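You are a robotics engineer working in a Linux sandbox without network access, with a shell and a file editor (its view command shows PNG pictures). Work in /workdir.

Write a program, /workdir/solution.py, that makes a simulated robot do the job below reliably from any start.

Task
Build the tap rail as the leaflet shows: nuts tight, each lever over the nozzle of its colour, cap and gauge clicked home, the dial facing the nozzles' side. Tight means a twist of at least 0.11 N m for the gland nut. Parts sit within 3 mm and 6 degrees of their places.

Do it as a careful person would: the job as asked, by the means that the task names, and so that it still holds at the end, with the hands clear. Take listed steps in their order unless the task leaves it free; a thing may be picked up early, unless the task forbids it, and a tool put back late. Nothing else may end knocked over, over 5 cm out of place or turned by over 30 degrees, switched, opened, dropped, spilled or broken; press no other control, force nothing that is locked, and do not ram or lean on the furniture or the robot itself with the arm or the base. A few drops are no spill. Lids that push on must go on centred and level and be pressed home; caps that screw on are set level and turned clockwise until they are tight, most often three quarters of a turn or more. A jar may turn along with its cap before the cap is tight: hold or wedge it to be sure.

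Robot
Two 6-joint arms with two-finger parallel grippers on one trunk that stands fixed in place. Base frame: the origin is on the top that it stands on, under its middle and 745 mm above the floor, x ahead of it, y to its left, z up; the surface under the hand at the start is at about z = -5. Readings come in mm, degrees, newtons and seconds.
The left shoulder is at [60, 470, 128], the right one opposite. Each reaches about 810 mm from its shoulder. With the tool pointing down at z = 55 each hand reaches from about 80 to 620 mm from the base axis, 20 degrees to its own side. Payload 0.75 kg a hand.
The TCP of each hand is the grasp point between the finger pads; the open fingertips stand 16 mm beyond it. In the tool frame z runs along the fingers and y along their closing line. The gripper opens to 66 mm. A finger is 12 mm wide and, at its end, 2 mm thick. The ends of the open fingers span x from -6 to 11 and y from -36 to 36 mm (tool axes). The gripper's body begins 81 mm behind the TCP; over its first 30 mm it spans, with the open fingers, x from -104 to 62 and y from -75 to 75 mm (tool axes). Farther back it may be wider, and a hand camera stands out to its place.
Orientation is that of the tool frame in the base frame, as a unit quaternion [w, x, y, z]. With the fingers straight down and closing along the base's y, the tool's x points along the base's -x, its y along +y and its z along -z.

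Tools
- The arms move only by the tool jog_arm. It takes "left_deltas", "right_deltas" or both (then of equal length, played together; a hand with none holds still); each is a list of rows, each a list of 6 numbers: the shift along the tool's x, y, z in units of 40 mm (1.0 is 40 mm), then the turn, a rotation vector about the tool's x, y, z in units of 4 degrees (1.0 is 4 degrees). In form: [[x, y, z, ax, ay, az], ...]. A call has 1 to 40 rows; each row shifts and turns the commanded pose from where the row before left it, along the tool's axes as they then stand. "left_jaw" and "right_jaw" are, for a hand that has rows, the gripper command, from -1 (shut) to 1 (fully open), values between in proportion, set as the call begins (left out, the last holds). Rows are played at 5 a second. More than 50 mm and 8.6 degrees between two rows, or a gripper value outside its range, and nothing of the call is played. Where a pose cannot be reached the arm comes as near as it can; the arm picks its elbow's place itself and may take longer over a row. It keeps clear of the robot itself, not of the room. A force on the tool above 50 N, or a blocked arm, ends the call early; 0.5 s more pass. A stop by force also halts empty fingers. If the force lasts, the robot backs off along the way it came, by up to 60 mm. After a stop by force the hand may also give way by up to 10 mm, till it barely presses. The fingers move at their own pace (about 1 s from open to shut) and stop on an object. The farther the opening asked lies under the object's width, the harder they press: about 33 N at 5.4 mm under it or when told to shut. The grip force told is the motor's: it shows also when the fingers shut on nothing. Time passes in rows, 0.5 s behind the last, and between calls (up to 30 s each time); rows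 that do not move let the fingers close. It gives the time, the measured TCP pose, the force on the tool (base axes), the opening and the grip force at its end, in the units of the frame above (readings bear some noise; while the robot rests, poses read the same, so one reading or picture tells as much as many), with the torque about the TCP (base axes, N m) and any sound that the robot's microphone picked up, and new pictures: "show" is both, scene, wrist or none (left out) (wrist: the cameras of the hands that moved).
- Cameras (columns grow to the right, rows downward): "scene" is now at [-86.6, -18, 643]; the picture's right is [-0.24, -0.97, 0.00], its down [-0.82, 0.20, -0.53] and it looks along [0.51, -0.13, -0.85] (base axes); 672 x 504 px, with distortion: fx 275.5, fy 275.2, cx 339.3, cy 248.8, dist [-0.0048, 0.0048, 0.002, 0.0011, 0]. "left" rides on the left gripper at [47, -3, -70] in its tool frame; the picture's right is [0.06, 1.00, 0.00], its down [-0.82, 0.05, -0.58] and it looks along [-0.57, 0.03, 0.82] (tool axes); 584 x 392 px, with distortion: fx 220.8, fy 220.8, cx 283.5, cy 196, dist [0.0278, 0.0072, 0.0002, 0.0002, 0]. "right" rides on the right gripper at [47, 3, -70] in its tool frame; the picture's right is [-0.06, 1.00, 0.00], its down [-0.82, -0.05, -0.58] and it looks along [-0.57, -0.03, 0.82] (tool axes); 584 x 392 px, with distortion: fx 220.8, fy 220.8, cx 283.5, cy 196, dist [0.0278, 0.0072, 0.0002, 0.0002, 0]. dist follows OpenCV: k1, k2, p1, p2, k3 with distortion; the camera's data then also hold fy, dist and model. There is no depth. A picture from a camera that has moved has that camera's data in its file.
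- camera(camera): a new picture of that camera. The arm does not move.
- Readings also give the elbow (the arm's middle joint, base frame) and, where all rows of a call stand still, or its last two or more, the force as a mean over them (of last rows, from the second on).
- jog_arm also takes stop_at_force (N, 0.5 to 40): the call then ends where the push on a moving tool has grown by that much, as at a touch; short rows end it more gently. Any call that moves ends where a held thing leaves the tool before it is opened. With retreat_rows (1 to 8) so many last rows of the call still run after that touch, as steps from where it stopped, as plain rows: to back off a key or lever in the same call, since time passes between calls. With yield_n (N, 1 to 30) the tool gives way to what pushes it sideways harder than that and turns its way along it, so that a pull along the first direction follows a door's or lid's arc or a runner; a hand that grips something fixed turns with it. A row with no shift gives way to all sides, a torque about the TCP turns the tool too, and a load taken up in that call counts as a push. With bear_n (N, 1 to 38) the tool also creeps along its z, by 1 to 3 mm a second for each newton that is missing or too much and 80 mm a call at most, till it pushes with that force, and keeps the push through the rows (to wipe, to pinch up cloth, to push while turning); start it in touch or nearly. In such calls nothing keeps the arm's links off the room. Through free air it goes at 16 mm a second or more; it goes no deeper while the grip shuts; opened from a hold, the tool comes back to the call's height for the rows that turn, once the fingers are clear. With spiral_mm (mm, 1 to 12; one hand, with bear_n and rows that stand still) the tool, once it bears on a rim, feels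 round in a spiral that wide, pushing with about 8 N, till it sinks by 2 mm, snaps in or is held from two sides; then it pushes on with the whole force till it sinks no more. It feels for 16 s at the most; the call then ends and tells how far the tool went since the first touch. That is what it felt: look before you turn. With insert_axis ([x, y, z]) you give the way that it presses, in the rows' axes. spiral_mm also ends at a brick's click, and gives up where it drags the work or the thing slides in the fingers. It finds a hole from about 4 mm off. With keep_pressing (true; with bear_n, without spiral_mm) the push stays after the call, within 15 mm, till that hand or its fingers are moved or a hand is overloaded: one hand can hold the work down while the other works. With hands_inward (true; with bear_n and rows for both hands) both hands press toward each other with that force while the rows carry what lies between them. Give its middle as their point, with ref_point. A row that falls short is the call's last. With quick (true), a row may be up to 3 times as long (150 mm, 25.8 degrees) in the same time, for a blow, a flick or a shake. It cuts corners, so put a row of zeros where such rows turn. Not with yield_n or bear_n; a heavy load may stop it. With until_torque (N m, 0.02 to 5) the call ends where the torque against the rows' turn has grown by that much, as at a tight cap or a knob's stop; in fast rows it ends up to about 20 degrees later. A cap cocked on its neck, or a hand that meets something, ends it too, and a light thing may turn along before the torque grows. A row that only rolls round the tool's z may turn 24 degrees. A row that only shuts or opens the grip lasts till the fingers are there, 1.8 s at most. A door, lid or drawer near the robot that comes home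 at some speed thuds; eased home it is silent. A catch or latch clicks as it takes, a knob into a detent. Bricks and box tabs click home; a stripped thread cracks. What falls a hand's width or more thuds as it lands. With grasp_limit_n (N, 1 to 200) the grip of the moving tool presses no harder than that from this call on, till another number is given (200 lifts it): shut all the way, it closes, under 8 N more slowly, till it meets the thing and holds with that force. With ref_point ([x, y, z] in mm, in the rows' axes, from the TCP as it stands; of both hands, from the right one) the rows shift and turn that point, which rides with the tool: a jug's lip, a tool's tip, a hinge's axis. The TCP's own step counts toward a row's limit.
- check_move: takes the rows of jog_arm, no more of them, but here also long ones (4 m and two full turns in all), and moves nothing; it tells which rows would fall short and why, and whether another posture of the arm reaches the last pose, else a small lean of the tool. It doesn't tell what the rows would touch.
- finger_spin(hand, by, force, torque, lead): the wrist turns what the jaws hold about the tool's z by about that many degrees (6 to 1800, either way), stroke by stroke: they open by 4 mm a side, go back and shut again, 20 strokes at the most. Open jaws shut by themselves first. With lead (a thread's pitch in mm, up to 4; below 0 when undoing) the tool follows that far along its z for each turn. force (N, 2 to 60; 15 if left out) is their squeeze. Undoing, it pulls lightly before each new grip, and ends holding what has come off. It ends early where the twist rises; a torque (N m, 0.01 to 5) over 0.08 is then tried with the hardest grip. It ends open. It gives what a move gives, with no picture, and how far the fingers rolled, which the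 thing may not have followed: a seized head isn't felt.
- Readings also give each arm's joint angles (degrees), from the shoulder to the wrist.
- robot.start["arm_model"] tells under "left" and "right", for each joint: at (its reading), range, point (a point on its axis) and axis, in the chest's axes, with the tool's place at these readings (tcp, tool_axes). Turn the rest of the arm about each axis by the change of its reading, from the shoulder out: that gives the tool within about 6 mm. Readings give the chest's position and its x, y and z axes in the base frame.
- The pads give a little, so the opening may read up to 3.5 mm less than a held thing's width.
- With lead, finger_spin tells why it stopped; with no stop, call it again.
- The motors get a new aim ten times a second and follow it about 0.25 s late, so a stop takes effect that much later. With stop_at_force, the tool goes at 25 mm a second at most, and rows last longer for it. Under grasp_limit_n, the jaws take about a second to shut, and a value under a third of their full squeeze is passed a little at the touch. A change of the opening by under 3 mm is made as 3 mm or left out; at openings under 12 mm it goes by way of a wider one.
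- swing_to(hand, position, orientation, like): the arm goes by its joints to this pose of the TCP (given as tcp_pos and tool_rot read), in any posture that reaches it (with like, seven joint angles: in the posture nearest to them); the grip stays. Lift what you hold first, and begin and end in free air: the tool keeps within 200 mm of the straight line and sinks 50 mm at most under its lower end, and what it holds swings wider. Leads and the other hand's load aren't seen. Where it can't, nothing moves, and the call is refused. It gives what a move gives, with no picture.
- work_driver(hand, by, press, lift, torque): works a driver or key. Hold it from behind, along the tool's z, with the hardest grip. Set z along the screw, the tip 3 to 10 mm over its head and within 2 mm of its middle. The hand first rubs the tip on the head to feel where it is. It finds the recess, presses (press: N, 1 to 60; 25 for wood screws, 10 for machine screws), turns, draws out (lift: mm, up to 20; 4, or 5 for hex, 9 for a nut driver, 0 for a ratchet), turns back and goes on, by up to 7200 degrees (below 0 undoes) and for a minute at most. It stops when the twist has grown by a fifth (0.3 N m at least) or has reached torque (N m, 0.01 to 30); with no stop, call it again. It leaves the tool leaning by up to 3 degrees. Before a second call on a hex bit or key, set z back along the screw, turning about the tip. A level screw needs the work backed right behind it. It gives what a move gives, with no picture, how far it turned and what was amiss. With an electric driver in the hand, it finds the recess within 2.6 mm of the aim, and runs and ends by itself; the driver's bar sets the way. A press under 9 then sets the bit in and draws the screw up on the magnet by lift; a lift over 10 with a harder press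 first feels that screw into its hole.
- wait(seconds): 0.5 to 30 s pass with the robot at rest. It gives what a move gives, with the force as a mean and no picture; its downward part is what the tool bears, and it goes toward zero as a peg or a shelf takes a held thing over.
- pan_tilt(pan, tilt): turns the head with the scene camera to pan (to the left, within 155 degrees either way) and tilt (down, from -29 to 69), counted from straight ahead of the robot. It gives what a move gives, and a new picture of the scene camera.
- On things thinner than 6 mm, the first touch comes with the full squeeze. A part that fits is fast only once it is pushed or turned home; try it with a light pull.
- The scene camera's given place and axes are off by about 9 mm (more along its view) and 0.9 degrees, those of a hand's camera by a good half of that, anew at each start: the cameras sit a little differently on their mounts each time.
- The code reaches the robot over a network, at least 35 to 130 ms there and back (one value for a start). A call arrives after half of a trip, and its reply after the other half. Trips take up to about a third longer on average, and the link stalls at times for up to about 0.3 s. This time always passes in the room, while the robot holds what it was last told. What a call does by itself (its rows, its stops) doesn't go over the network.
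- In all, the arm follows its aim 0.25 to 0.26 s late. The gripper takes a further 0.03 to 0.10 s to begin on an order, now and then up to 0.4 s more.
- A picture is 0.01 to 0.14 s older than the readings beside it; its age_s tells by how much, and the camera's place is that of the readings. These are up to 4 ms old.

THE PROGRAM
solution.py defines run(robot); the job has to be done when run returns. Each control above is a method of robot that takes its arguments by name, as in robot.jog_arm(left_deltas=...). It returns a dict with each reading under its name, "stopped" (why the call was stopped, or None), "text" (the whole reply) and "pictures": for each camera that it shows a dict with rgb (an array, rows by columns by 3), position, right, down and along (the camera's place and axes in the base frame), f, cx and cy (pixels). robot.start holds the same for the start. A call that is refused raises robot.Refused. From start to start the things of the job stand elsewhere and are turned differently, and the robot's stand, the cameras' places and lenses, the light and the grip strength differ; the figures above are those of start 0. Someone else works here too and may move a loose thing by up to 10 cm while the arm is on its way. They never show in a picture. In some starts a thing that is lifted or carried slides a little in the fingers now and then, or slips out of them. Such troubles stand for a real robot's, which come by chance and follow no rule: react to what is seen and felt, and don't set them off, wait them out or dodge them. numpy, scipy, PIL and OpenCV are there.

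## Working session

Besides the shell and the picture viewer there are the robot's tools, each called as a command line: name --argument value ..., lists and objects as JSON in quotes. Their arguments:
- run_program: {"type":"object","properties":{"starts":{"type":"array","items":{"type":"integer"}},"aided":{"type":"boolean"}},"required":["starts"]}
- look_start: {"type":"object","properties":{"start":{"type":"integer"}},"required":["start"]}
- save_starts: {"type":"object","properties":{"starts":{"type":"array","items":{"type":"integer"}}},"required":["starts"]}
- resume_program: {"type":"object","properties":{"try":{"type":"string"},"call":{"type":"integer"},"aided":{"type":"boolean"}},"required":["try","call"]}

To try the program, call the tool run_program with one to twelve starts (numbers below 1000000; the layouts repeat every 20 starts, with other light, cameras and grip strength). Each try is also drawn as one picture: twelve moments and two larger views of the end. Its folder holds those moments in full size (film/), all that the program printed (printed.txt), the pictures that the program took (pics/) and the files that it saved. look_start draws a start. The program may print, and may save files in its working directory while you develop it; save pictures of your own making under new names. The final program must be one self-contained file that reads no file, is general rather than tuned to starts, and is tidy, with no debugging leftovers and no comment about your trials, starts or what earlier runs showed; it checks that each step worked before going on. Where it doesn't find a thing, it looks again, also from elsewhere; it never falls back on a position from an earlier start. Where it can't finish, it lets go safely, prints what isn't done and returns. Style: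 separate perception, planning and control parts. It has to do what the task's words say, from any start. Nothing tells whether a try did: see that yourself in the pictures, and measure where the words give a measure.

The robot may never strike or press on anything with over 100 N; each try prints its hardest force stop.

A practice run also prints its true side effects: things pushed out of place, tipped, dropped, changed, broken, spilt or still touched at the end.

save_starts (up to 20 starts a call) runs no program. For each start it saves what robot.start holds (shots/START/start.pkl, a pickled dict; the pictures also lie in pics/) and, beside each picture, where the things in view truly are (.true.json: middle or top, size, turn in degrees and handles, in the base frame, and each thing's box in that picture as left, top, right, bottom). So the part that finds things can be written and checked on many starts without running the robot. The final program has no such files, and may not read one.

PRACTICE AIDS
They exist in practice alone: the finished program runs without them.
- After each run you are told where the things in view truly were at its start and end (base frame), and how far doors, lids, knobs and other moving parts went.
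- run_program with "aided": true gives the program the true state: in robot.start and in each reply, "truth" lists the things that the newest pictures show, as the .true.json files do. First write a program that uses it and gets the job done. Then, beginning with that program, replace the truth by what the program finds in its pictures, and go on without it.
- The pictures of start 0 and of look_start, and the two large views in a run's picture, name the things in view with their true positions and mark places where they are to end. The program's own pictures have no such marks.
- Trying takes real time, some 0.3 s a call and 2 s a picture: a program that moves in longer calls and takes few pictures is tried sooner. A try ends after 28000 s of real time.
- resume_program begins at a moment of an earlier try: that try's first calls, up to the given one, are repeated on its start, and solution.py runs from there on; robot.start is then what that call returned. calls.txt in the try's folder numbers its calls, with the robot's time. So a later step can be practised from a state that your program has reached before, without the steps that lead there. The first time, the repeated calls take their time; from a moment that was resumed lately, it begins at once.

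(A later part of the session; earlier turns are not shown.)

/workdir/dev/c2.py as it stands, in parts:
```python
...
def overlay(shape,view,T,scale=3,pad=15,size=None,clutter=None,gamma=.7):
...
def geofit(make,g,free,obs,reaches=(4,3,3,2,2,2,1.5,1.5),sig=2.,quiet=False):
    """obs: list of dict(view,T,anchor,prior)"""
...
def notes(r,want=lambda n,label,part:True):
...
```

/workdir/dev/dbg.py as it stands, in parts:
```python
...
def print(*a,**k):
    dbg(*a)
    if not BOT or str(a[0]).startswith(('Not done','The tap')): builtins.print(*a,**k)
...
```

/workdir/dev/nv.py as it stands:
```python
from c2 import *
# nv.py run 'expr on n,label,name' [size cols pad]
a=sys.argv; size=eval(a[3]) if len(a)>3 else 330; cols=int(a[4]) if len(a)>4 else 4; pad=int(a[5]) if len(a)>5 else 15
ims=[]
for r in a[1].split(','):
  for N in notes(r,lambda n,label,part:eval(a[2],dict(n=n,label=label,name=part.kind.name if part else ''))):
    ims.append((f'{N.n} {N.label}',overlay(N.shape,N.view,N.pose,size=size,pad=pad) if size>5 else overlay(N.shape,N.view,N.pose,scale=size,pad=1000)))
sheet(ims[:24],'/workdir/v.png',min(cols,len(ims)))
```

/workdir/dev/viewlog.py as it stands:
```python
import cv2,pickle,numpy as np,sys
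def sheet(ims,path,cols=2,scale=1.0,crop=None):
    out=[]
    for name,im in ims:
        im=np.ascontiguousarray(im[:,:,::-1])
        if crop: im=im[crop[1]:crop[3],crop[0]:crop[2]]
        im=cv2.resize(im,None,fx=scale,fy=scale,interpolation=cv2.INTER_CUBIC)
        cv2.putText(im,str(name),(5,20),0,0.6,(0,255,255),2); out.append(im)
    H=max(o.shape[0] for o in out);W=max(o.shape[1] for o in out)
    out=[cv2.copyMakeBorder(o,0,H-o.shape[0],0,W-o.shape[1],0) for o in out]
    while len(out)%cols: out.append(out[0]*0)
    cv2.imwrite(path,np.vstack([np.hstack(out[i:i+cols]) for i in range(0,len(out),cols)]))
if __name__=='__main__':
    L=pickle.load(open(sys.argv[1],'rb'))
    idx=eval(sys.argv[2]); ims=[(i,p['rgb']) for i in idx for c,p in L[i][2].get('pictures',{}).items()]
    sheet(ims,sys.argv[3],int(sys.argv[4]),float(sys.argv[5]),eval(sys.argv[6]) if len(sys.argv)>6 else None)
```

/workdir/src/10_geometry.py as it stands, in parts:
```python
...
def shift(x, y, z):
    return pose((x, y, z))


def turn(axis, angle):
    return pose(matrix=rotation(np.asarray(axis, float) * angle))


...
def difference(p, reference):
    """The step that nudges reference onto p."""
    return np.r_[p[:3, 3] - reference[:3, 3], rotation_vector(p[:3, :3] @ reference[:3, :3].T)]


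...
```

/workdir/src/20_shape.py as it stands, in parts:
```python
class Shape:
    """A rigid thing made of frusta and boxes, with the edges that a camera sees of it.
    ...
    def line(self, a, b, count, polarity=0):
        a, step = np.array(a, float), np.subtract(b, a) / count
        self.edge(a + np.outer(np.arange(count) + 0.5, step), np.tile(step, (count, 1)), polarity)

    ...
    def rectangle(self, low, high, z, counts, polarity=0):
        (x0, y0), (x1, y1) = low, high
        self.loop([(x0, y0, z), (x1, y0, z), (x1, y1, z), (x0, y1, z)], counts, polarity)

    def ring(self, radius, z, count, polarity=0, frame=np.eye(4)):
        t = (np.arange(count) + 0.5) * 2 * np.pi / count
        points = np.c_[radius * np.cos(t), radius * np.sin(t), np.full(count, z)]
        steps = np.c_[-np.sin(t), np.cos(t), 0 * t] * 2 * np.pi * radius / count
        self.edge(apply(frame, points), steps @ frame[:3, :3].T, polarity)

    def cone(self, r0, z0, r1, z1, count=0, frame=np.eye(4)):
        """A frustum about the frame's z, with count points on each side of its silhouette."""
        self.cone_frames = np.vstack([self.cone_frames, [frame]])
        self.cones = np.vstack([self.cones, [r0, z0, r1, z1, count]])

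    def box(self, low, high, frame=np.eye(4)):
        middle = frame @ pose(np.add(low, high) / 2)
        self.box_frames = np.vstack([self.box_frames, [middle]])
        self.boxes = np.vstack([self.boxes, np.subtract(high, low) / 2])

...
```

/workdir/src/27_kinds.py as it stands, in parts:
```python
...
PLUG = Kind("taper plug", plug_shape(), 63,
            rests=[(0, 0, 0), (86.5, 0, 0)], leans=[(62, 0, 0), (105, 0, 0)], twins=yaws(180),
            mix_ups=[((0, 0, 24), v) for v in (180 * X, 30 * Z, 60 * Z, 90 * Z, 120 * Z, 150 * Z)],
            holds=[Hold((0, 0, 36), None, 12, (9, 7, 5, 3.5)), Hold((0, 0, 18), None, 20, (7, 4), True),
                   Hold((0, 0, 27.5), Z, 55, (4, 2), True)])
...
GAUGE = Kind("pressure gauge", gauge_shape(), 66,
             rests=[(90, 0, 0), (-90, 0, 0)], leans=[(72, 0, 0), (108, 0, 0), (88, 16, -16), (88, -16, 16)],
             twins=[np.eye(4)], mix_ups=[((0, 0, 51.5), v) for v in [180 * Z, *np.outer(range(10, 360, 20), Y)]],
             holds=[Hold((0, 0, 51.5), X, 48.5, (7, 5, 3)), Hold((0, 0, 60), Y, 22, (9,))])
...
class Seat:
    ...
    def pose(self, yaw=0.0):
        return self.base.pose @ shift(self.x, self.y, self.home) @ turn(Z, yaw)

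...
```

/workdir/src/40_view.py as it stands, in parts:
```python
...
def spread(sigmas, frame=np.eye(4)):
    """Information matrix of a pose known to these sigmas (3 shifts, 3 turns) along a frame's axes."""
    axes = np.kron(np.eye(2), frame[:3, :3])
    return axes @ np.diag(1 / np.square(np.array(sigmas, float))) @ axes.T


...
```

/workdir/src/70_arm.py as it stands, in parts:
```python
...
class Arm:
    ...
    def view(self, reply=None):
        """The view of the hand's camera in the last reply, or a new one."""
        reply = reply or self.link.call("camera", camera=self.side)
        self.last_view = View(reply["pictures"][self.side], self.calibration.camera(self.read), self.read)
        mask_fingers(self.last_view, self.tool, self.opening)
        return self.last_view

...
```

```bash
cd /workdir && tail -n +20 runs/024_start0/log.txt | cut -c1-170 | head -c 14000
```

```text
162    low 16.30 [-0.4 1.6 12.7] Fz 1.50
163    low 12.80 [-0.3 1.6 10.5] Fz 2.10
164    low 9.30 [-0.2 1.2 8.6] Fz 3.20
165    low 5.80 [-0.4 1.3 4.3] Fz 0.40
166    low 2.30 [-0.5 1.3 3.9] Fz 2.50
167    low -1.20 [0.4 -0.0 0.7] Fz 6.50
170 locate gland nut q 0.80 144 [-0.4 -0.0 1.9 -0.5 0.1 -1.4] yaw157 tilt1 T[-0.8 -0.3 1.5] yaw121 tilt0
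170 sits gland nut [0.4 0.1 1.9 0.5 0.1 -1.2]
179 stroke err [-0.3 -0.4 -2.1 -0.4 -0.5 0.3] F [-1.1 -0.8 0.9] T 0.02 w 34.50 roll 160
188 stroke err [-0.2 -0.5 -2.5 -0.3 0.1 0.4] F [-1.3 -3.5 1.6] T 0.06 w 34.30 roll 160
197 stroke err [-0.4 -1.2 -4.4 -0.7 0.0 0.4] F [-3.8 -3.0 1.6] T 0.05 w 32.80 roll 160
205   ! jog_arm stopped in row 28 (right hand): the torque grew by the amount asked; the commanded pose is now the measured one
205 stroke err [0.0 0.0 0.0 0.0 0.0 0.0] F [-2.6 -2.5 0.5] T -0.09 w 33.00 roll -36
206 more err [0.0 0.1 -0.0 -0.1 0.1 2.0] F [0.8 -0.5 -3.6] T 0.12 w 33.00 roll -36
207 more err [0.0 0.1 -0.0 -0.0 0.1 2.6] F [2.6 3.4 -3.2] T 0.23 w 33.00 roll -34
208 more err [-0.0 0.3 -0.0 0.1 -0.0 3.3] F [3.8 3.3 -5.0] T 0.32 w 32.80 roll -32
213 ===== gland nut 2, tight real 184 cpu 2 sim 464.6
213 MOVE gland nut [245.4 316.3 9.9] left hold (0 0 7) tilts 4 5 open 52 to [257.1 -63.2 41.7] seat cost 0.45 cpu 3
215 locate gland nut q 0.88 209 [-0.0 0.5 0.8 -0.1 -0.2 0.7] yaw150 tilt1 T[0.6 0.1 1.3] yaw-12 tilt0
216 locate gland nut q 0.95 262 [0.0 0.2 0.4 -0.1 -0.4 -3.7] yaw146 tilt0 T[0.7 -0.1 0.9] yaw-12 tilt0
221 reached err [0.3 0.5 0.2 -0.3 1.2 -0.4] F [-0.2 -0.1 1.0] T 0.01 w 52.10 roll 19
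222 gripped err [0.2 0.6 -0.1 -0.1 1.3 -0.4] F [0.4 -0.3 2.5] T 0.01 w 35.20 roll 19
223 in hand gland nut q 0.72 178 [0.1 0.0 0.1 -0.9 -0.3 -0.5] yaw147 tilt1 T[-0.7 0.5 -1.2] yaw-12 tilt1
224 in hand gland nut q 0.66 152 [-0.0 0.0 0.2 -0.1 0.3 0.4] yaw112 tilt0 T[-1.4 0.5 1.7] yaw-46 tilt1
224 base s 0.69 1540 [-0.5 0.1 -0.0 0.3 -0.1 0.0]
225 in hand gland nut q 0.61 130 [0.1 -0.0 -0.1 -0.1 0.3 0.3] yaw113 tilt0 T[-1.4 0.7 1.6] yaw-45 tilt0
225 base s 0.68 1387 [0.3 0.0 0.3 0.3 -0.1 0.1]
232    low 26.80 [0.7 -0.4 33.6] Fz -0.80
233 in hand gland nut q 0.66 154 [-0.1 -0.0 0.1 0.1 -0.3 0.3] yaw113 tilt1 T[-2.0 0.9 1.5] yaw-44 tilt2
233 base s 0.68 1361 [0.2 0.0 0.0 0.3 -0.2 -0.1]
240    low 26.80 [0.8 -0.5 32.4] Fz -2.50
241    low 23.30 [0.2 0.0 27.4] Fz 1.20
242    low 19.80 [0.2 -0.3 25.4] Fz -1.60
243    low 16.30 [0.5 -0.2 22.5] Fz -2.30
250    low 26.80 [-0.9 2.3 19.6] Fz -1.50
251    low 23.30 [-1.1 2.6 16.1] Fz 2.10
252    low 19.80 [-1.3 2.1 12.6] Fz 1.20
253    low 16.30 [-0.8 2.1 10.1] Fz 2.10
254    low 12.80 [-1.2 1.8 6.2] Fz 1.90
255    low 9.30 [-1.6 1.1 2.2] Fz 2.20
256    low 5.80 [-1.5 0.7 1.1] Fz 4.20
259 locate gland nut q 0.83 134 [-0.1 -0.1 0.6 0.1 -0.1 6.8] yaw165 tilt0 T[-1.8 0.1 2.7] yaw-47 tilt0
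259 sits gland nut [0.1 0.1 0.6 -0.1 0.0 6.1]
261 base s 0.70 1395 [0.1 -0.4 -0.1 -0.1 -0.2 -0.1]
268 stroke err [0.1 -0.4 -1.1 -0.4 0.1 0.6] F [-0.4 -1.4 6.0] T 0.07 w 34.80 roll 160
277 stroke err [0.2 0.7 -1.5 -0.1 -0.1 0.6] F [0.6 -0.2 -0.4] T 0.07 w 34.50 roll 159
286 stroke err [-0.1 -0.8 -2.9 -0.7 -0.1 0.6] F [-0.3 -1.3 0.6] T 0.03 w 34.50 roll 160
293   ! jog_arm stopped in row 28 (right hand): the torque grew by the amount asked; the commanded pose is now the measured one
293 stroke err [0.0 0.0 0.0 0.0 0.0 0.0] F [0.6 2.0 -0.1] T -0.14 w 34.30 roll -37
294 more err [-0.1 0.1 0.0 0.1 -0.1 1.9] F [0.1 -2.4 -5.7] T 0.17 w 34.30 roll -36
295 more err [-0.1 0.1 0.0 0.1 -0.1 3.6] F [-0.1 -0.1 -5.1] T 0.40 w 34.30 roll -35
300 ===== gland nut 3, tight real 378 cpu 4 sim 646.8
300 MOVE gland nut [266.0 166.6 10.0] left hold (0 0 7) tilts 0 0 open 52 to [195.7 -39.1 41.7] seat cost 0.72 cpu 5
302 locate gland nut q 0.90 216 [-0.3 -0.3 0.2 -0.0 0.0 -1.2] yaw-2 tilt0 T[-0.7 1.7 1.8] yaw-83 tilt0
303 locate gland nut q 0.98 270 [-0.2 -0.1 0.4 -0.0 0.0 -1.6] yaw-3 tilt0 T[-0.5 1.7 1.4] yaw-83 tilt0
309 reached err [0.3 0.0 -0.2 0.2 1.4 -0.3] F [1.2 -2.3 1.5] T -0.05 w 52.10 roll -117
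310 gripped err [-0.0 1.0 -1.3 0.4 1.4 0.2] F [0.0 -1.2 2.6] T 0.03 w 34.80 roll -118
311 in hand gland nut q 0.93 261 [-0.2 -0.2 -0.2 1.1 -0.4 1.0] yaw-4 tilt0 T[-0.7 0.4 -0.0] yaw-83 tilt0
312 in hand gland nut q 0.66 147 [-0.1 0.0 0.2 -0.1 -0.1 -0.2] yaw-22 tilt1 T[-1.8 1.0 1.8] yaw-101 tilt0
313 in hand gland nut q 0.65 146 [0.1 0.1 -0.0 -0.2 0.3 0.0] yaw-22 tilt1 T[-1.4 0.7 1.8] yaw-101 tilt0
317    low 26.80 [-0.2 0.8 26.2] Fz 1.60
318    low 23.30 [0.1 0.1 25.3] Fz 2.20
319    low 19.80 [-0.2 0.8 20.8] Fz 2.70
320    low 16.30 [-0.3 0.9 17.0] Fz 2.10
321    low 12.80 [-0.1 0.5 14.2] Fz 2.20
322    low 9.30 [-0.4 0.5 11.1] Fz 2.00
323    low 5.80 [-0.4 0.9 8.4] Fz 2.60
324    low 2.30 [-0.5 1.3 3.9] Fz 1.00
325    low -1.20 [0.1 0.6 1.0] Fz 1.10
328 locate gland nut q 0.86 136 [-0.2 -0.1 1.4 -0.3 -0.4 -1.3] yaw156 tilt1 T[-2.0 0.6 1.9] yaw-101 tilt0
328 sits gland nut [0.1 0.2 1.4 0.1 0.5 -2.0]
337 stroke err [-0.2 0.4 -1.0 0.1 -0.2 0.2] F [2.0 4.1 -0.8] T 0.00 w 34.30 roll 160
345 stroke err [-0.2 -0.1 -2.2 -0.0 -0.3 0.8] F [0.6 2.0 0.5] T 0.09 w 34.80 roll 159
346 more err [-0.2 -0.1 -2.2 -0.1 -0.4 0.6] F [0.9 1.8 0.5] T 0.00 w 34.80 roll 162
355 stroke err [-0.4 -0.8 1.2 0.2 -0.5 0.2] F [1.8 7.5 -0.9] T -0.03 w 34.80 roll 160
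363   ! jog_arm stopped in row 30 (right hand): the torque grew by the amount asked; the commanded pose is now the measured one
363 stroke err [0.0 0.0 0.0 0.0 0.0 0.0] F [-0.6 0.4 0.1] T 0.00 w 34.30 roll -25
364 more err [-0.1 0.0 0.1 -0.0 0.0 2.3] F [-0.5 -3.9 -12.6] T 0.35 w 34.30 roll -25
369 ===== red lever real 567 cpu 6 sim 814.1
369 MOVE red lever [240.8 -355.1 11.1] right hold (0 0 7) tilts 0 0 open 35.90 to [318.4 -87.0 64.7] seat cost 0.18 cpu 6
370 locate red lever q 0.86 169 [-1.7 0.7 0.2 0.0 0.0 0.5] yaw134 tilt0 T[-1.7 0.6 0.7] yaw134 tilt0
371 locate red lever q 0.83 196 [-0.0 0.2 -0.3 0.0 0.2 -0.1] yaw134 tilt0 T[-1.8 0.4 1.0] yaw134 tilt0
376 reached err [0.2 0.1 1.2 -0.0 0.2 0.2] F [1.5 0.5 1.7] T 0.02 w 36.30 roll -13
377 gripped err [-1.1 -0.4 -0.4 -0.3 0.7 -0.1] F [0.4 1.5 1.0] T 0.00 w 18.90 roll -12
378 in hand red lever q 0.67 123 [-0.0 -0.0 1.0 0.5 -0.3 0.5] yaw133 tilt0 T[-2.5 0.0 0.6] yaw133 tilt0
379 in hand red lever q 0.64 115 [0.0 0.1 0.1 0.3 0.5 0.2] yaw158 tilt0 T[-2.0 0.0 2.6] yaw158 tilt1
380 in hand red lever q 0.66 122 [-0.2 -0.1 0.3 0.1 -0.1 -0.0] yaw158 tilt1 T[-2.5 -0.4 2.7] yaw158 tilt2
387    low 12.00 [0.7 1.6 14.3] Fz 1.90
388    low 8.50 [0.3 1.2 11.8] Fz 2.60
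389    low 5.00 [1.2 1.8 9.3] Fz 6.20
390    low 1.50 [0.8 1.1 4.9] Fz 2.70
391    low -2.00 [1.1 1.5 1.4] Fz 2.50
392    low -5.50 [1.2 1.3 0.2] Fz 8.90
397 locate red lever q 0.77 115 [0.6 0.7 -0.3 0.1 0.2 0.7] yaw159 tilt0 T[-1.8 -0.9 1.7] yaw159 tilt5
397 sits red lever [-0.3 -0.9 -0.3 -0.0 -0.2 0.6]
397 ===== yellow lever real 602 cpu 8 sim 849.3
397 MOVE yellow lever [337.2 -439.4 10.8] right hold (0 0 7) tilts 16 5 open 35.90 to [256.4 -63.6 64.7] seat cost 0.96 cpu 8
398 locate yellow lever q 0.91 180 [-0.9 2.0 -0.2 0.2 0.2 0.5] yaw45 tilt20 T[-2.2 0.8 1.3] yaw45 tilt20
399 locate yellow lever q 0.92 220 [0.1 -0.1 -0.6 -0.1 -0.4 -0.3] yaw45 tilt20 T[-2.2 1.0 1.8] yaw45 tilt20
404 reached err [0.3 0.1 0.5 0.1 0.2 -0.2] F [0.4 -0.4 2.8] T 0.04 w 35.90 roll 26
405 gripped err [-0.0 0.0 0.1 0.1 0.2 -0.4] F [1.3 -0.3 2.9] T 0.02 w 18.70 roll 26
406 in hand yellow lever q 0.92 192 [-0.1 -0.0 0.4 0.0 -0.3 -0.0] yaw44 tilt20 T[-3.0 1.5 0.9] yaw44 tilt20
407 in hand yellow lever q 0.68 116 [-0.1 -0.0 0.2 0.3 -0.4 0.1] yaw160 tilt2 T[-1.6 -0.7 2.4] yaw159 tilt2
408 in hand yellow lever q 0.66 110 [0.1 -0.0 -0.1 0.2 0.4 0.0] yaw160 tilt1 T[-1.7 0.2 1.6] yaw159 tilt1
415    low 12.00 [0.5 1.2 13.6] Fz 2.40
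416    low 8.50 [0.4 1.5 10.4] Fz 3.60
417    low 5.00 [0.6 1.9 9.9] Fz 10.50
418    low 1.50 [0.7 1.3 2.8] Fz 3.30
419    low -2.00 [1.0 1.6 1.0] Fz 7.60
424 locate yellow lever q 0.83 120 [-0.2 -0.9 1.2 -5.3 1.8 0.7] yaw160 tilt6 T[-1.8 0.1 1.9] yaw159 tilt5
424 sits yellow lever [-0.1 1.0 1.2 5.6 0.2 1.0]
424 ===== blue lever real 638 cpu 9 sim 887.4
424 MOVE blue lever [307.5 -323.8 10.2] right hold (0 0 7) tilts 15 15 open 27.90 to [195.1 -39.6 64.7] seat cost 4.07 cpu 9
425 locate blue lever q 0.80 139 [-2.1 1.6 -0.7 -0.1 0.3 0.2] yaw-6 tilt0 T[-2.3 0.7 2.4] yaw-6 tilt0
426 locate blue lever q 0.79 160 [0.2 -0.4 -0.3 0.0 -0.1 0.0] yaw-6 tilt0 T[-2.5 1.0 2.7] yaw-6 tilt0
432 reached err [-0.8 -0.7 -0.6 0.0 0.5 0.1] F [-0.9 -0.3 1.6] T -0.03 w 27.70 roll 143
433 gripped err [-0.7 -0.5 -0.6 0.0 0.5 0.1] F [1.4 0.9 1.7] T -0.02 w 18.70 roll 143
434 in hand blue lever q 0.81 152 [0.2 0.1 -1.1 0.1 1.0 -0.3] yaw-5 tilt1 T[-2.4 0.0 1.2] yaw-6 tilt1
435 in hand blue lever q 0.73 129 [-0.7 -0.1 1.0 -0.2 -0.6 -0.1] yaw160 tilt2 T[-1.5 -1.1 3.3] yaw160 tilt3
436 in hand blue lever q 0.69 119 [-0.2 -0.0 0.3 -0.1 -0.2 0.0] yaw160 tilt1 T[-2.2 -1.0 3.5] yaw160 tilt2
443    low 12.00 [0.1 0.9 13.5] Fz 3.10
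444    low 8.50 [0.2 1.5 9.8] Fz 3.30
445    low 5.00 [0.4 2.7 9.7] Fz 12.80
446    low 1.50 [0.4 2.7 9.6] Fz 13.20
447 in hand blue lever q 0.68 117 [-0.1 -0.0 0.2 -0.0 -0.0 0.2] yaw160 tilt1 T[-1.8 -1.0 3.4] yaw160 tilt1
454    low 12.00 [-0.2 1.0 11.9] Fz 1.80
455    low 8.50 [-0.5 1.0 8.3] Fz 3.10
456    low 5.00 [-0.4 0.4 5.4] Fz 2.20
457    low 1.50 [-0.3 1.0 2.3] Fz 3.00
458    low -2.00 [0.5 1.6 -0.4] Fz 5.50
463 locate blue lever q 0.75 110 [-0.2 -1.1 1.2 -5.7 0.7 1.7] yaw160 tilt6 T[-2.2 0.2 1.9] yaw160 tilt5
463 sits blue lever [-0.2 1.1 1.2 5.5 1.4 1.8]
463 ===== blanking cap, clicked home real 691 cpu 10 sim 938.1
463 MOVE blanking cap [197.4 293.9 9.7] left hold (0 0 9) tilts 35 35 open 38.20 to [368.5 -107.5 26.7] seat cost 6.54 cpu 11
465 locate blanking cap q 0.80 104 [1.3 -0.4 1.1 0.0 0.0 0.5] yaw1 tilt0 T[-0.7 0.6 2.7] yaw74 tilt0
466 locate blanking cap q 0.83 120 [-0.2 0.3 -0.1 0.1 -0.1 0.3] yaw1 tilt0 T[-0.5 0.3 2.8] yaw74 tilt0
472 reached err [1.1 -0.4 0.7 1.3 3.4 0.2] F [1.2 -0.4 0.9] T 0.17 w 37.80 roll -59
473 gripped err [0.2 -0.1 0.6 1.4 3.8 0.3] F [0.5 -1.4 0.3] T 0.13 w 20.70 roll -60
474 in hand blanking cap q 0.82 106 [0.7 0.0 -0.9 -0.2 0.4 0.1] yaw1 tilt3 T[-1.5 0.7 2.3] yaw68 tilt5
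475 in hand blanking cap q 0.74 95 [-0.5 -0.0 -0.7 -0.0 -2.5 0.0] yaw-7 tilt3 T[-1.7 -0.1 3.5] yaw60 tilt3
476 in hand blanking cap q 0.69 85 [0.1 -0.0 -0.2 -0.0 -0.1 0.1] yaw-7 tilt1 T[-2.7 -0.7 3.4] yaw60 tilt0
483    low 11.50 [1.3 -0.2 11.8] Fz 1.70
484    low 8.00 [1.2 -0.8 8.3] Fz 3.10
485    low 4.50 [1.0 -0.8 8.1] Fz 9.90
486    low 1.00 [1.0 -0.8 8.0] Fz 12.50
487 in hand blanking cap q 0.74 94 [-0.1 -0.0 0.0 -0.0 -0.1 0.2] yaw-6 tilt2 T[-2.6 -0.3 3.6] yaw61 tilt2
487 base s 0.66 349 [-0.3 -0.1 -0.1 -0.1 -0.4 0.1]
494    low 11.50 [0.2 0.4 10.0] Fz 1.80
495    low 8.00 [1.3 -0.7 8.7] Fz 2.90
496    low 4.50 [1.2 -0.5 7.7] Fz 9.40
497    low 1.00 [1.1 -0.5 7.6] Fz 12.50
504    low 11.50 [-0.5 1.2 8.4] Fz 1.20
505    low 8.00 [-0.6 0.4 7.1] Fz 0.70
506    low 4.50 [-0.6 0.6 2.2] Fz 1.40
507    low 1.00 [-0.4 0.0 -0.4] Fz 2.50
510 locate blanking cap q 0.81 91 [0.3 -0.5 -1.5 -0.6 -1.0 -1.3] yaw156 tilt1 T[-2.2 0.2 4.4] yaw72 tilt0
510 sits blanking cap [-0.5 0.3 -1.5 0.2 1.2 -2.7]
512 locate blanking cap q 0.72 62 [-0.4 0.9 -0.2 0.0 0.0 1.0] yaw157 tilt1 T[-2.0 0.1 4.6] yaw72 tilt0
513 locate blanking cap q 0.82 90 [-0.0 0.0 0.0 0.1 0.1 3.9] yaw161 tilt1 T[-1.8 0.5 4.6] yaw72 tilt0
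518 reached err [0.2 -0.0 0.9 0.1 0.4 0.2] F [-0.2 -0.3 2.0] T -0.04 w 0.00 roll -98
520 press 5 err [0.9 0.7 5.5 0.2 0.4 0.3] F [-4.1 -3.5 16.8] T 0.01 w 0.00 roll -98
521 press 9 err [1.0 1.0 5.2 0.3 0.3 0.3] F [-0.2 -0.8 20.4] T 0.03 w 0.00 roll -98
522   ! jog_arm heard: snap
522 press 13 err [0.4 0.2 4.4 0.2 0.4 0.2] F [-0.8 -2.0 27.8] T 0.03 w 0.00 roll -98
527 base s 0.65 1360 [-0.3 0.2 0.4 -0.1 -0.1 0.1]
527 locate blanking cap q 0.80 63 [1.4 -0.3 -0.4 0.0 1.0 -0.6] yaw160 tilt1 T[-3.6 0.8 2.3] yaw73 tilt0
527 sits blanking cap [-1.4 -0.3 -0.4 0.3 -1.0 1.6]
527 ===== pressure gauge, clicked home real 786 cpu 13 sim 1023.6
527 MOVE pressure gauge [297.1 -261.4 12.6] right hold (0 0 51.50) tilts 51 40 open 64.50 to [145.2 -19.8 22.6] seat cost 11.07 cpu 13
528 locate pressure gauge q 0.79 157 [-1.1 9.5 0.6 0.3 -0.0 -9.1] yaw66 tilt91 T[-0.4 -0.4 2.6] yaw65 tilt90
528 pressure gauge, clicked home: the pressure gauge lies otherwise than it seemed
528 SETBACK reach < grasp < pick < bring < <lambda> < do
528 MOVE pressure gauge [293.3 -259.4 13.1] right hold (0 0 51.50) tilts 56 35 open 64.50 to [145.2 -19.8 22.6] seat cost 8.29 cpu 13
529 locate pressure gauge q 0.80 146 [-0.6 -0.2 -0.0 0.2 0.1 0.4] yaw66 tilt91 T[0.1 -0.4 2.7] yaw65 tilt90
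530 locate pressure gauge q 0.81 159 [3.0 0.7 0.1 0.3 -0.4 -2.2] yaw64 tilt91 T[-2.3 0.2 2.5] yaw65 tilt90
534 reached err [0.4 0.4 -0.2 -0.9 1.3 0.1] F [2.4 -0.3 1.8] T 0.12 w 64.20 roll -150
535 gripped err [0.3 0.3 -0.7 -0.8 1.1 0.1] F [3.2 0.6 1.2] T 0.13 w 49.50 roll -150
536 in hand pressure gauge q 0.86 173 [-2.4 0.1 2.2 0.5 -0.7 -0.6] yaw64 tilt91 T[0.8 -0.7 0.9] yaw65 tilt90
537 in hand pressure gauge q 0.71 98 [2.4 0.1 -1.0 0.2 2.2 -0.3] yaw159 tilt3 T[-1.3 -0.6 3.8] yaw159 tilt3
538 in hand pressure gauge q 0.74 106 [0.6 -0.2 -0.9 0.1 -0.1 -0.1] yaw158 tilt0 T[-0.5 -0.2 2.5] yaw158 tilt1
538 base s 0.70 537 [-0.4 -0.0 1.0 -0.3 -0.1 -0.0]
544    low 15.10 [0.4 0.5 14.7] Fz 0.50
545    low 11.60 [-0.2 0.4 12.4] Fz 1.30
546    low 8.10 [0.2 -0.5 7.6] Fz 0.60
547    low 4.60 [0.6 -0.4 4.5] Fz 0.70
548    low 1.10 [1.0 -0.1 0.1] Fz -0.10
550 press 5 err [-0.6 -1.5 -0.6 -0.3 0.4 -1.0] F [0.9 1.9 -2.7] T 0.02 w 49.50 roll -147
551 press 9 err [-0.5 -1.9 -0.7 -0.4 1.0 -1.2] F [0.7 3.4 1.5] T 0.06 w 49.50 roll -147
552 press 13 err [-0.7 -2.2 -0.7 -0.5 1.1 -1.3] F [1.3 7.1 4.5] T 0.08 w 49.50 roll -147
553 press 17 err [-1.2 -3.3 -0.8 -0.7 1.6 -1.7] F [0.6 7.3 8.9] T 0.09 w 49.50 roll -148
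554 press 21 err [-1.9 -4.3 -1.1 -0.9 1.9 -1.9] F [1.4 9.1 10.9] T 0.17 w 49.30 roll -148
555 press 25 err [-1.8 -4.5 -1.2 -1.0 2.1 -2.1] F [3.9 14.2
```

```bash
cd /workdir && awk '$1>=555' runs/024_start0/log.txt | grep -v "base s" | cut -c1-140 | awk 'NR<42 || /END/'
```

```text
555 press 25 err [-1.8 -4.5 -1.2 -1.0 2.1 -2.1] F [3.9 14.2 14.1] T 0.24 w 49.30 roll -148
558 locate pressure gauge q 0.66 92 [5.8 -2.0 -1.4 0.3 0.9 -4.9] yaw151 tilt1 T[-8.0 1.3 3.6] yaw153 tilt0
558 sits pressure gauge [-6.2 -0.3 -1.4 0.1 -0.9 -7.2]
560 locate pressure gauge q 0.54 36 [6.4 3.7 0.5 3.5 -1.5 5.7] yaw157 tilt4 T[-12.1 0.5 3.3] yaw153 tilt0
561 locate pressure gauge q 0.34 7 [4.9 -0.8 -0.1 -0.6 0.0 -6.1] yaw151 tilt3 T[-16.3 0.6 3.6] yaw153 tilt0
561 pressure gauge, clicked home: the pressure gauge is no longer where it was
561 SETBACK lose < locate < reach < grasp < align < <lambda> < do
568 identify [116.1 9.9 -7.3] ((tap 0.24 -22) (gla 0.36 26) (yel 0.10 -74) (bla 0.33 7) (pre 0.18 -97))
569 identify [116.8 -14.1 -7.3] ((tap 0.18 -22) (gla 0.01 -66) (yel 0.19 -20) (bla 0.17 -27) (pre -0.04 -64))
570 identify [140.0 10.6 -7.3] ((tap 0.41 27) (gla 0.20 -61) (yel 0.42 28) (bla 0.11 -53) (pre -0.11 -132))
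572 identify [329.7 286.3 -7.3] ((tap 0.08 -23) (gla 0.73 49) (red -0.18 -5) (bla 0.32 0) (pre -0.27 -124))
573 identify [330.6 220.9 -7.3] ((tap -0.14 -75) (gla 0.82 68) (red -0.20 -28) (bla 0.33 0) (pre -0.11 -133))
574 identify [331.4 155.5 -7.3] ((tap 0.05 -54) (gla 0.47 70) (red 0.13 -75) (bla 0.36 1) (pre -0.09 -158))
574 found gland nut q 0.47 70 [332.5 155.7 6.0] yaw45 tilt3 T[-77.1 -218.7 35.0] yaw-46 tilt0
576 identify [334.9 -331.2 -7.3] ((tap 0.08 -35) (gla 0.78 42) (red 0.04 -38) (bla 0.69 0) (pre 0.01 -65))
577 identify [389.3 -92.0 -7.3] ((tap 0.36 10) (gla 0.64 21) (yel 0.13 -46) (bla 0.45 35) (pre 0.04 -119))
578 identify [373.1 -132.8 -7.3] ((tap 0.35 6) (gla 0.42 30) (yel 0.41 9) (bla 0.32 0) (pre 0.03 -108))
579 identify [340.5 -73.1 -7.3] ((tap 0.24 -2) (gla -0.08 -36) (red 0.09 -31) (bla 0.40 3) (pre -0.09 -89))
580 identify [324.3 -113.8 -7.3] ((tap 0.26 -3) (gla 0.63 11) (yel 0.65 16) (bla 0.71 16) (pre -0.07 -32))
581 identify [291.8 -54.1 -7.3] ((tap 0.31 1) (gla 0.29 -2) (yel 0.08 -13) (bla 0.21 -15) (pre -0.18 -93))
582 identify [275.5 -94.9 -7.3] ((tap 0.24 -2) (gla 0.65 27) (red 0.62 0) (bla 0.52 0) (pre 0.14 -47))
583 identify [243.0 -35.2 -7.3] ((tap 0.64 0) (gla 0.55 0) (yel 0.37 6) (bla 0.08 -4) (pre 0.13 -44))
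584 identify [226.8 -76.0 -7.3] ((tap 0.45 0) (gla 0.37 3) (yel 0.47 10) (bla 0.07 -98) (pre -0.19 -52))
585 identify [194.2 -16.2 -7.3] ((tap 0.37 4) (gla 0.27 -3) (blu 0.66 1) (bla 0.03 -3) (pre -0.24 -95))
586 identify [178.0 -57.0 -7.3] ((tap 0.27 -13) (gla 0.09 -12) (red 0.38 0) (bla 0.52 1) (pre -0.20 -83))
587 identify [145.4 2.7 -7.3] ((tap 0.22 -31) (gla 0.29 -4) (yel 0.11 -64) (bla -0.10 -31) (pre -0.03 -55))
588 identify [129.2 -38.1 -7.3] ((tap -0.19 -39) (gla 0.05 -48) (yel 0.29 -2) (bla 0.60 0) (pre -0.03 -84))
598 identify [127.5 28.3 -7.3] ((gla 0.31 4) (pre 0.03 -146))
599 identify [-63.7 -205.4 -7.3] ((gla 0.26 -21) (pre -0.11 -142))
611 identify [118.5 -74.0 -7.3] ((gla 0.21 -55) (pre -0.16 -120))
612 identify [142.3 -67.3 -7.3] ((gla 0.19 -27) (pre -0.20 -153))
613 identify [94.9 -86.7 -7.3] ((gla 0.16 -90) (pre -0.02 -250))
614 identify [117.8 -50.1 -7.3] ((tap 0.25 -8) (gla 0.04 -74) (yel 0.20 -13) (bla 0.13 -23) (pre 0.13 -71))
615 identify [94.2 -62.7 -7.3] ((gla 0.20 -59) (pre 0.03 -173))
616 identify [143.0 -91.3 -7.3] ((gla 0.14 -91) (pre -0.01 -168))
617 identify [119.2 -98.0 -7.3] ((gla 0.24 -32) (pre 0.04 -174))
618 identify [128.1 10.3 -7.3] ((tap 0.24 -23) (gla 0.23 -46) (yel 0.26 -9) (bla 0.20 -21) (pre -0.09 -121))
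619 identify [116.9 -20.1 -7.3] ((tap 0.28 -8) (gla 0.29 -8) (yel -0.17 -71) (bla 0.21 -11) (pre 0.14 -44))
630 identify [545.7 -313.6 -7.3] ((gla 0.27 -18) (pre -0.55 -346))
631 identify [472.0 -663.9 -7.3] ((gla 0.19 -23) (pre -0.08 -66))
632 identify [509.4 -302.7 -7.3] ((gla 0.33 19) (pre -0.18 -384))
914 END taper plug [0.0 -0.0 56.0] yaw -172.00 tilt 0
914 END red tap lever [-67.3 -17.5 78.0] yaw -4.00 tilt 5
914 END taper plug [-65.9 0.3 56.0] yaw 176.00 tilt 0
914 END yellow tap lever [3.0 -18.2 78.0] yaw 8.00 tilt 5
914 END taper plug [65.9 -0.3 56.0] yaw 16.00 tilt 0
914 END blue tap lever [70.8 -17.8 78.0] yaw 16.00 tilt 5
914 END gland nut [-65.9 0.3 53.0] yaw -38.00 tilt 0
914 END gland nut [0.0 -0.0 53.0] yaw 155.00 tilt 0
914 END gland nut [65.9 -0.3 53.0] yaw 86.00 tilt 0
914 END blanking cap [-119.8 0.1 43.0] yaw -86.00 tilt 0
914 END pressure gauge [120.1 -1.1 68.0] yaw -88.00 tilt 0
```

View /workdir/runs/024_start0/film.png

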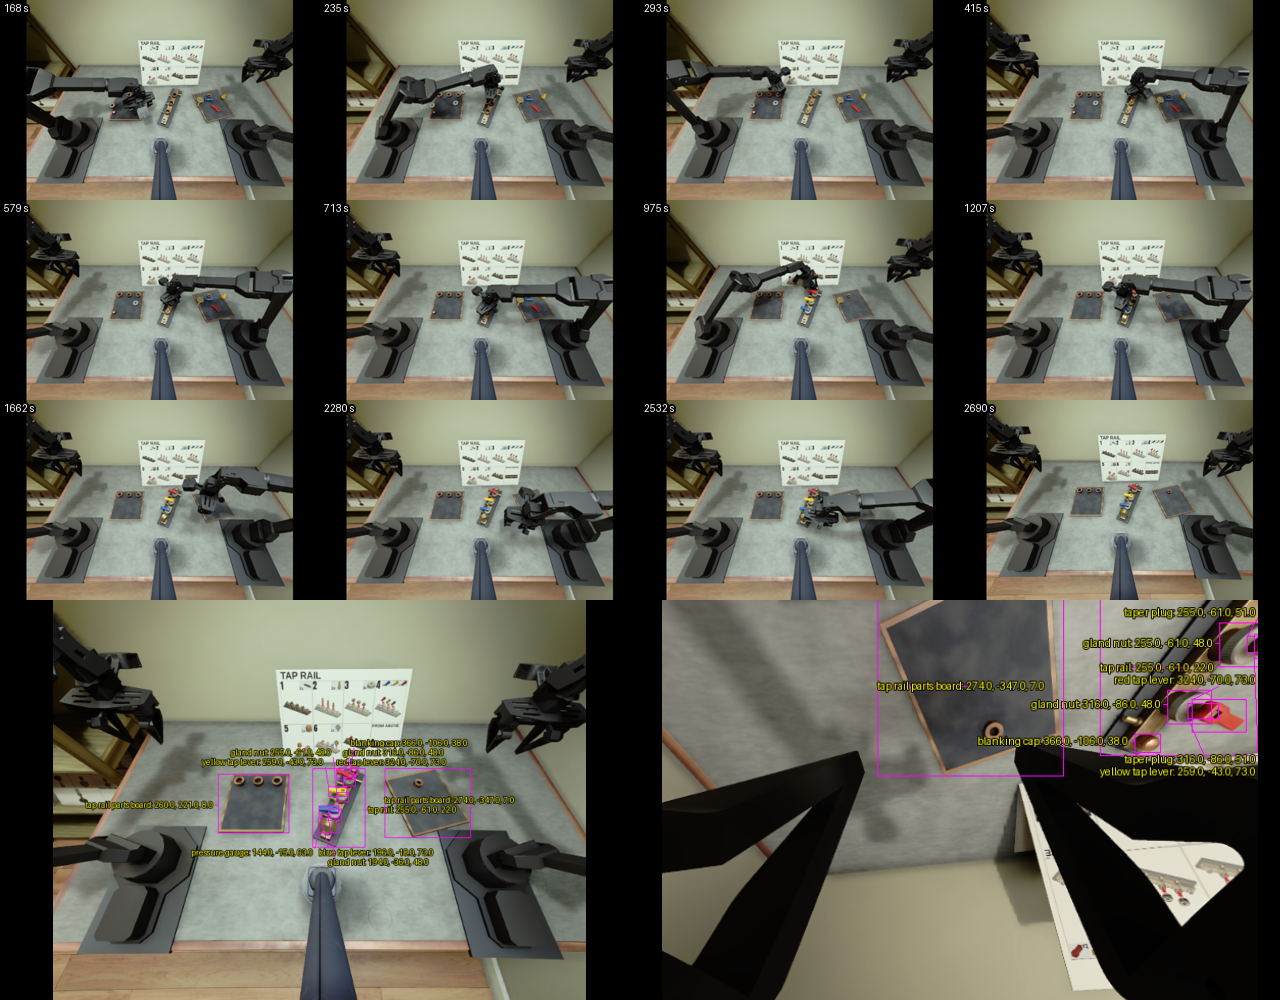

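```bash
cd /workdir; ls runs/024_start0/pics | tail -5; du -sh runs/024_start0 runs; df -h . | tail -1; cd dev; python nv.py 24_0 'label!="base" and n in (380,397,463,476,537,558,560,561)'
```

```text
986_left.png
987_left.json
987_left.png
989_scene.json
989_scene.png
139M	runs/024_start0
1.1G	runs
/dev/vda        252G  2.8G   79G   4% /
```

View /workdir/v.png

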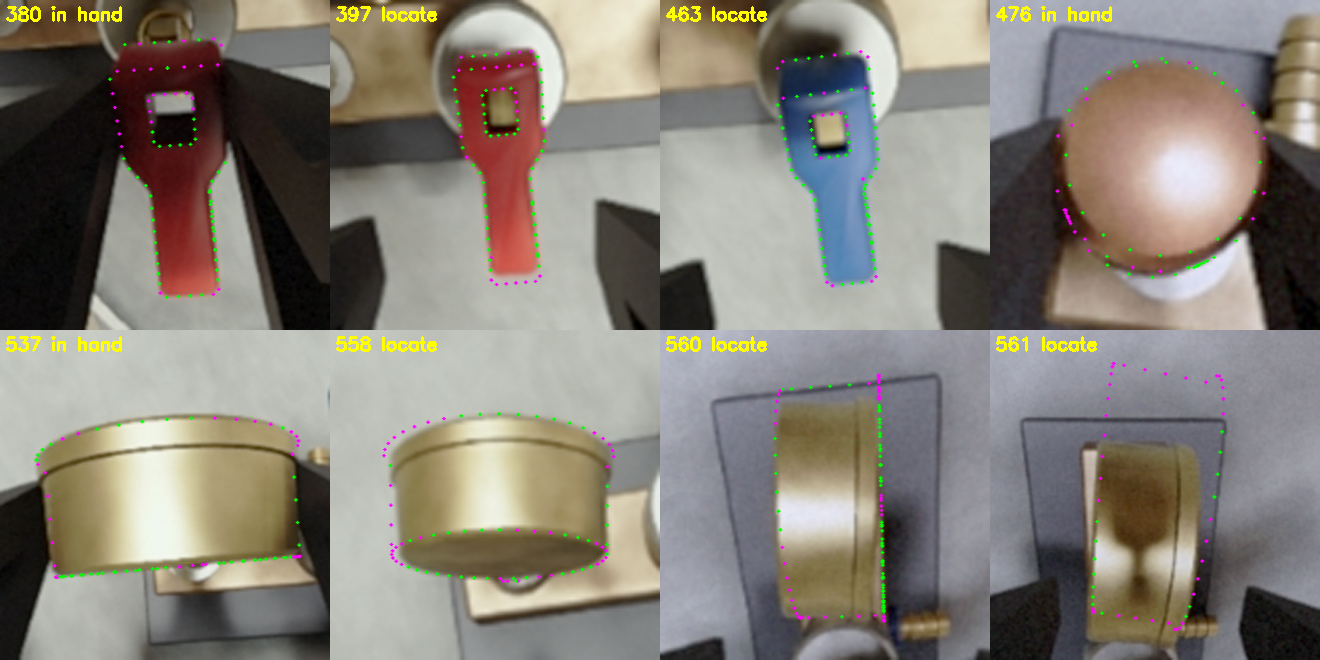

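```bash
cd /workdir/dev; cat > g1.py <<'E'
from c2 import *
N=list(notes('24_0',lambda n,l,p:p is not None and p.kind is GAUGE))
def make(g):
    s, body = Shape(), shift(0, 0, 51.5) @ turn(X, -90)
    s.cone(g['rc'], g['z1'], g['rc'], g['zc'], 6, body)
    s.cone(g['rb'], g['z0'], g['rb'], g['z1'], 2, body)
    for radius, z, count in (22.8, g['z0'], 36), (g['rb'], g['z0'], 60),(g['rb'], g['z1'], 60), (g['rc'], g['zc'], 60): s.ring(radius, z, count, 0, body)
    s.cone(6.05, 0, 6.05, 15.9, 6); s.cone(9.1, 15.9, 9.1, 24, 4); s.cone(5, 24, 5, 28)
    for radius, z, count in (6.05, 0, 12), (9.1, 15.9, 16), (9.1, 24, 16): s.ring(radius, z, count)
    return s
obs=[]
for x in N:
    T=x.pose if x.n<558 else x.part.seat.pose(-5)
    obs.append(dict(view=x.view,T=T,anchor=T,prior=spread([1,1,.7,1,1,3] if x.label!='in hand' else [2,.5,2,1,3,1])))
g=geofit(make,dict(rc=23.9,zc=10.5,rb=24.9,z0=-11,z1=-6),['rc','zc','rb','z0','z1'],obs)
ims=[(x.n,overlay(make(g),o['view'],o['T'],size=300)) for x,o in zip(N,obs)][1::2]
N=list(notes('23_0',lambda n,l,p:p is not None and p.kind is PLUG))
def make(g):
    s=Shape(); a,b,t,k=g['a'],g['b'],g['t'],g['k']
    s.box((-a,-b,k),(a,b,t)); s.rectangle((-a,-b),(a,b),t,[7,9])
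    for x, y in itertools.product((-a,a), (-b,b)): s.line((x, y,k), (x, y,t), 4)
    s.cone(g['r0'],0,g['r1'],g['z1'],8); s.cone(g['rs'],g['z1'],g['rs'],k,7)
    for radius, z, count in (g['r0'], 0, 18), (g['r1'],g['z1'], 24), (g['rs'],g['z1'], 10), (g['rs'],k, 14): s.ring(radius, z, count)
    return s
obs=[]; 
for x in N:
    if x.label=='in hand':
        x.view.closing_line=x.view.pose[1]; x.view.half_gap=6
        if x.n in(61,87,110): g0=x.old
        obs.append(dict(view=x.view,T=g0,anchor=g0,prior=spread([1.5,.5,.7,1,1.5,3])))
    else: obs.append(dict(view=x.view,T=x.pose,anchor=x.old,prior=spread([1,1,.7,.5,.5,5])))
g0=dict(a=3.4,b=4.65,t=55,k=44.8,r0=8.6,r1=10.1,z1=24,rs=6)
g=geofit(make,g0,list(g0),obs,reaches=(5,4,4,3,3,2,2,2,1.5,1.5))
ims+=[(x.n,overlay(make(g),o['view'],o['T'],size=300)) for x,o in zip(N,obs) if x.n in(61,89,112,129)]
print([ (x.n,difference(o['T'],o['anchor']).round(1)) for x,o in zip(N,obs) if x.n in(61,63,89,112)])
sheet(ims,'../v.png',4)
E
python g1.py
```

```text
rc=24.14(0.1) zc=10.34(0.2) rb=25.12(0.1) z0=-11.48(0.3) z1=-6.45(0.2) support [0.63 0.67 0.74 0.75 0.78 0.8  0.34 0.28 0.22]
a=3.18(0.0) b=4.37(0.0) t=54.92(0.5) k=45.07(0.5) r0=8.47(0.1) r1=10.02(0.0) z1=24.04(0.5) rs=5.94(0.0) support [0.84 0.76 0.66 0.65 0.68 0.84 0.71 0.68 0.47 0.59 0.63 0.82 0.8  0.81 0.75 0.53 0.53 0.7 ]
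[(61, array([-0.3,  0.1,  0.8,  0.1,  0.9, -0.3])), (63, array([-0.3,  0.1,  0.9, -0. ,  0.7,  0. ])), (89, array([ 0.2, -0.2, -0.3,  0.2,  0.1, -0.3])), (112, array([ 0. , -0.3, -0.2,  0.5, -0. ,  1.4]))]
```

View /workdir/v.png

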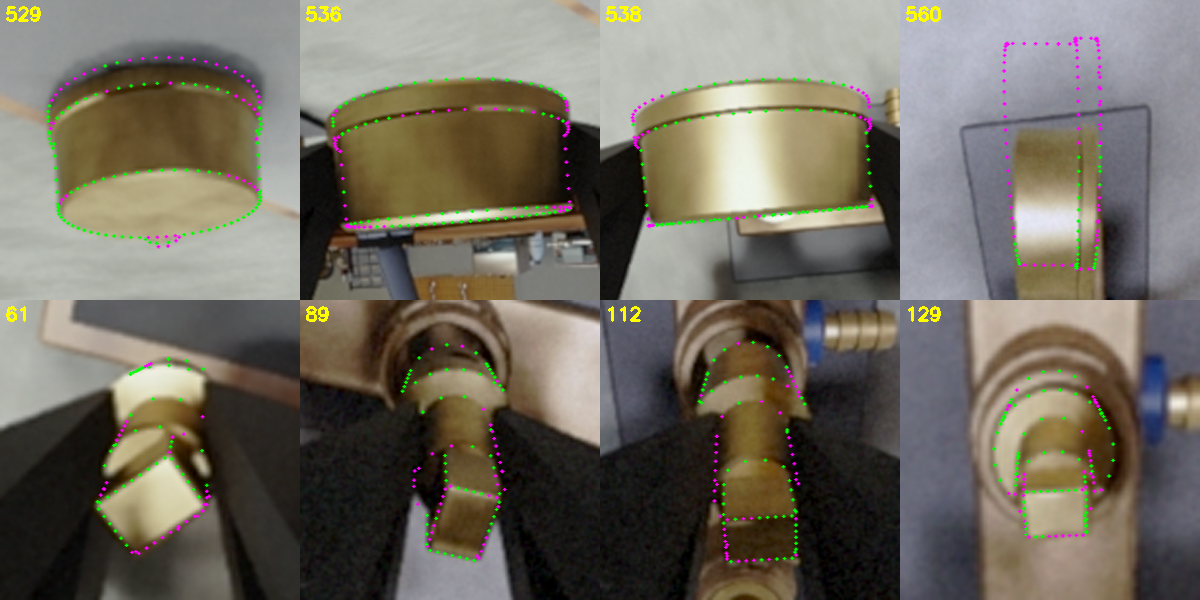

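```bash
cd /workdir/dev; awk '$1>=555' ../runs/024_start0/log.txt | grep -v "identify\|END" | cut -c1-150 | head -20;  python nv.py 24_0 'label=="base" and n in (487,558,560,561)' 1 2
```

```text
555 press 25 err [-1.8 -4.5 -1.2 -1.0 2.1 -2.1] F [3.9 14.2 14.1] T 0.24 w 49.30 roll -148
558 locate pressure gauge q 0.66 92 [5.8 -2.0 -1.4 0.3 0.9 -4.9] yaw151 tilt1 T[-8.0 1.3 3.6] yaw153 tilt0
558 sits pressure gauge [-6.2 -0.3 -1.4 0.1 -0.9 -7.2]
560 base s 0.64 1159 [-0.1 -1.0 -2.6 0.4 0.5 -0.1]
560 locate pressure gauge q 0.54 36 [6.4 3.7 0.5 3.5 -1.5 5.7] yaw157 tilt4 T[-12.1 0.5 3.3] yaw153 tilt0
561 base s 0.53 1119 [2.0 -0.4 -2.9 0.7 0.9 -0.1]
561 locate pressure gauge q 0.34 7 [4.9 -0.8 -0.1 -0.6 0.0 -6.1] yaw151 tilt3 T[-16.3 0.6 3.6] yaw153 tilt0
561 pressure gauge, clicked home: the pressure gauge is no longer where it was
561 SETBACK lose < locate < reach < grasp < align < <lambda> < do
574 found gland nut q 0.47 70 [332.5 155.7 6.0] yaw45 tilt3 T[-77.1 -218.7 35.0] yaw-46 tilt0
650 pressure gauge, clicked home: no pressure gauge is to be found
650 SETBACK search < bring < <lambda> < do
732 pressure gauge, clicked home: no free way for the right arm
732 SETBACK travel < look_from < examine < gather < search < bring < <lambda> < do
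745 found gland nut q 0.70 75 [331.1 220.8 17.1] yaw23 tilt180 T[-76.1 -282.8 37.9] yaw-46 tilt0
820 pressure gauge, clicked home: no pressure gauge is to be found
820 SETBACK search < bring < <lambda> < do
912 pressure gauge, clicked home: no pressure gauge is to be found
912 SETBACK search < bring < <lambda> < do
913 Not done: pressure gauge, clicked home
```

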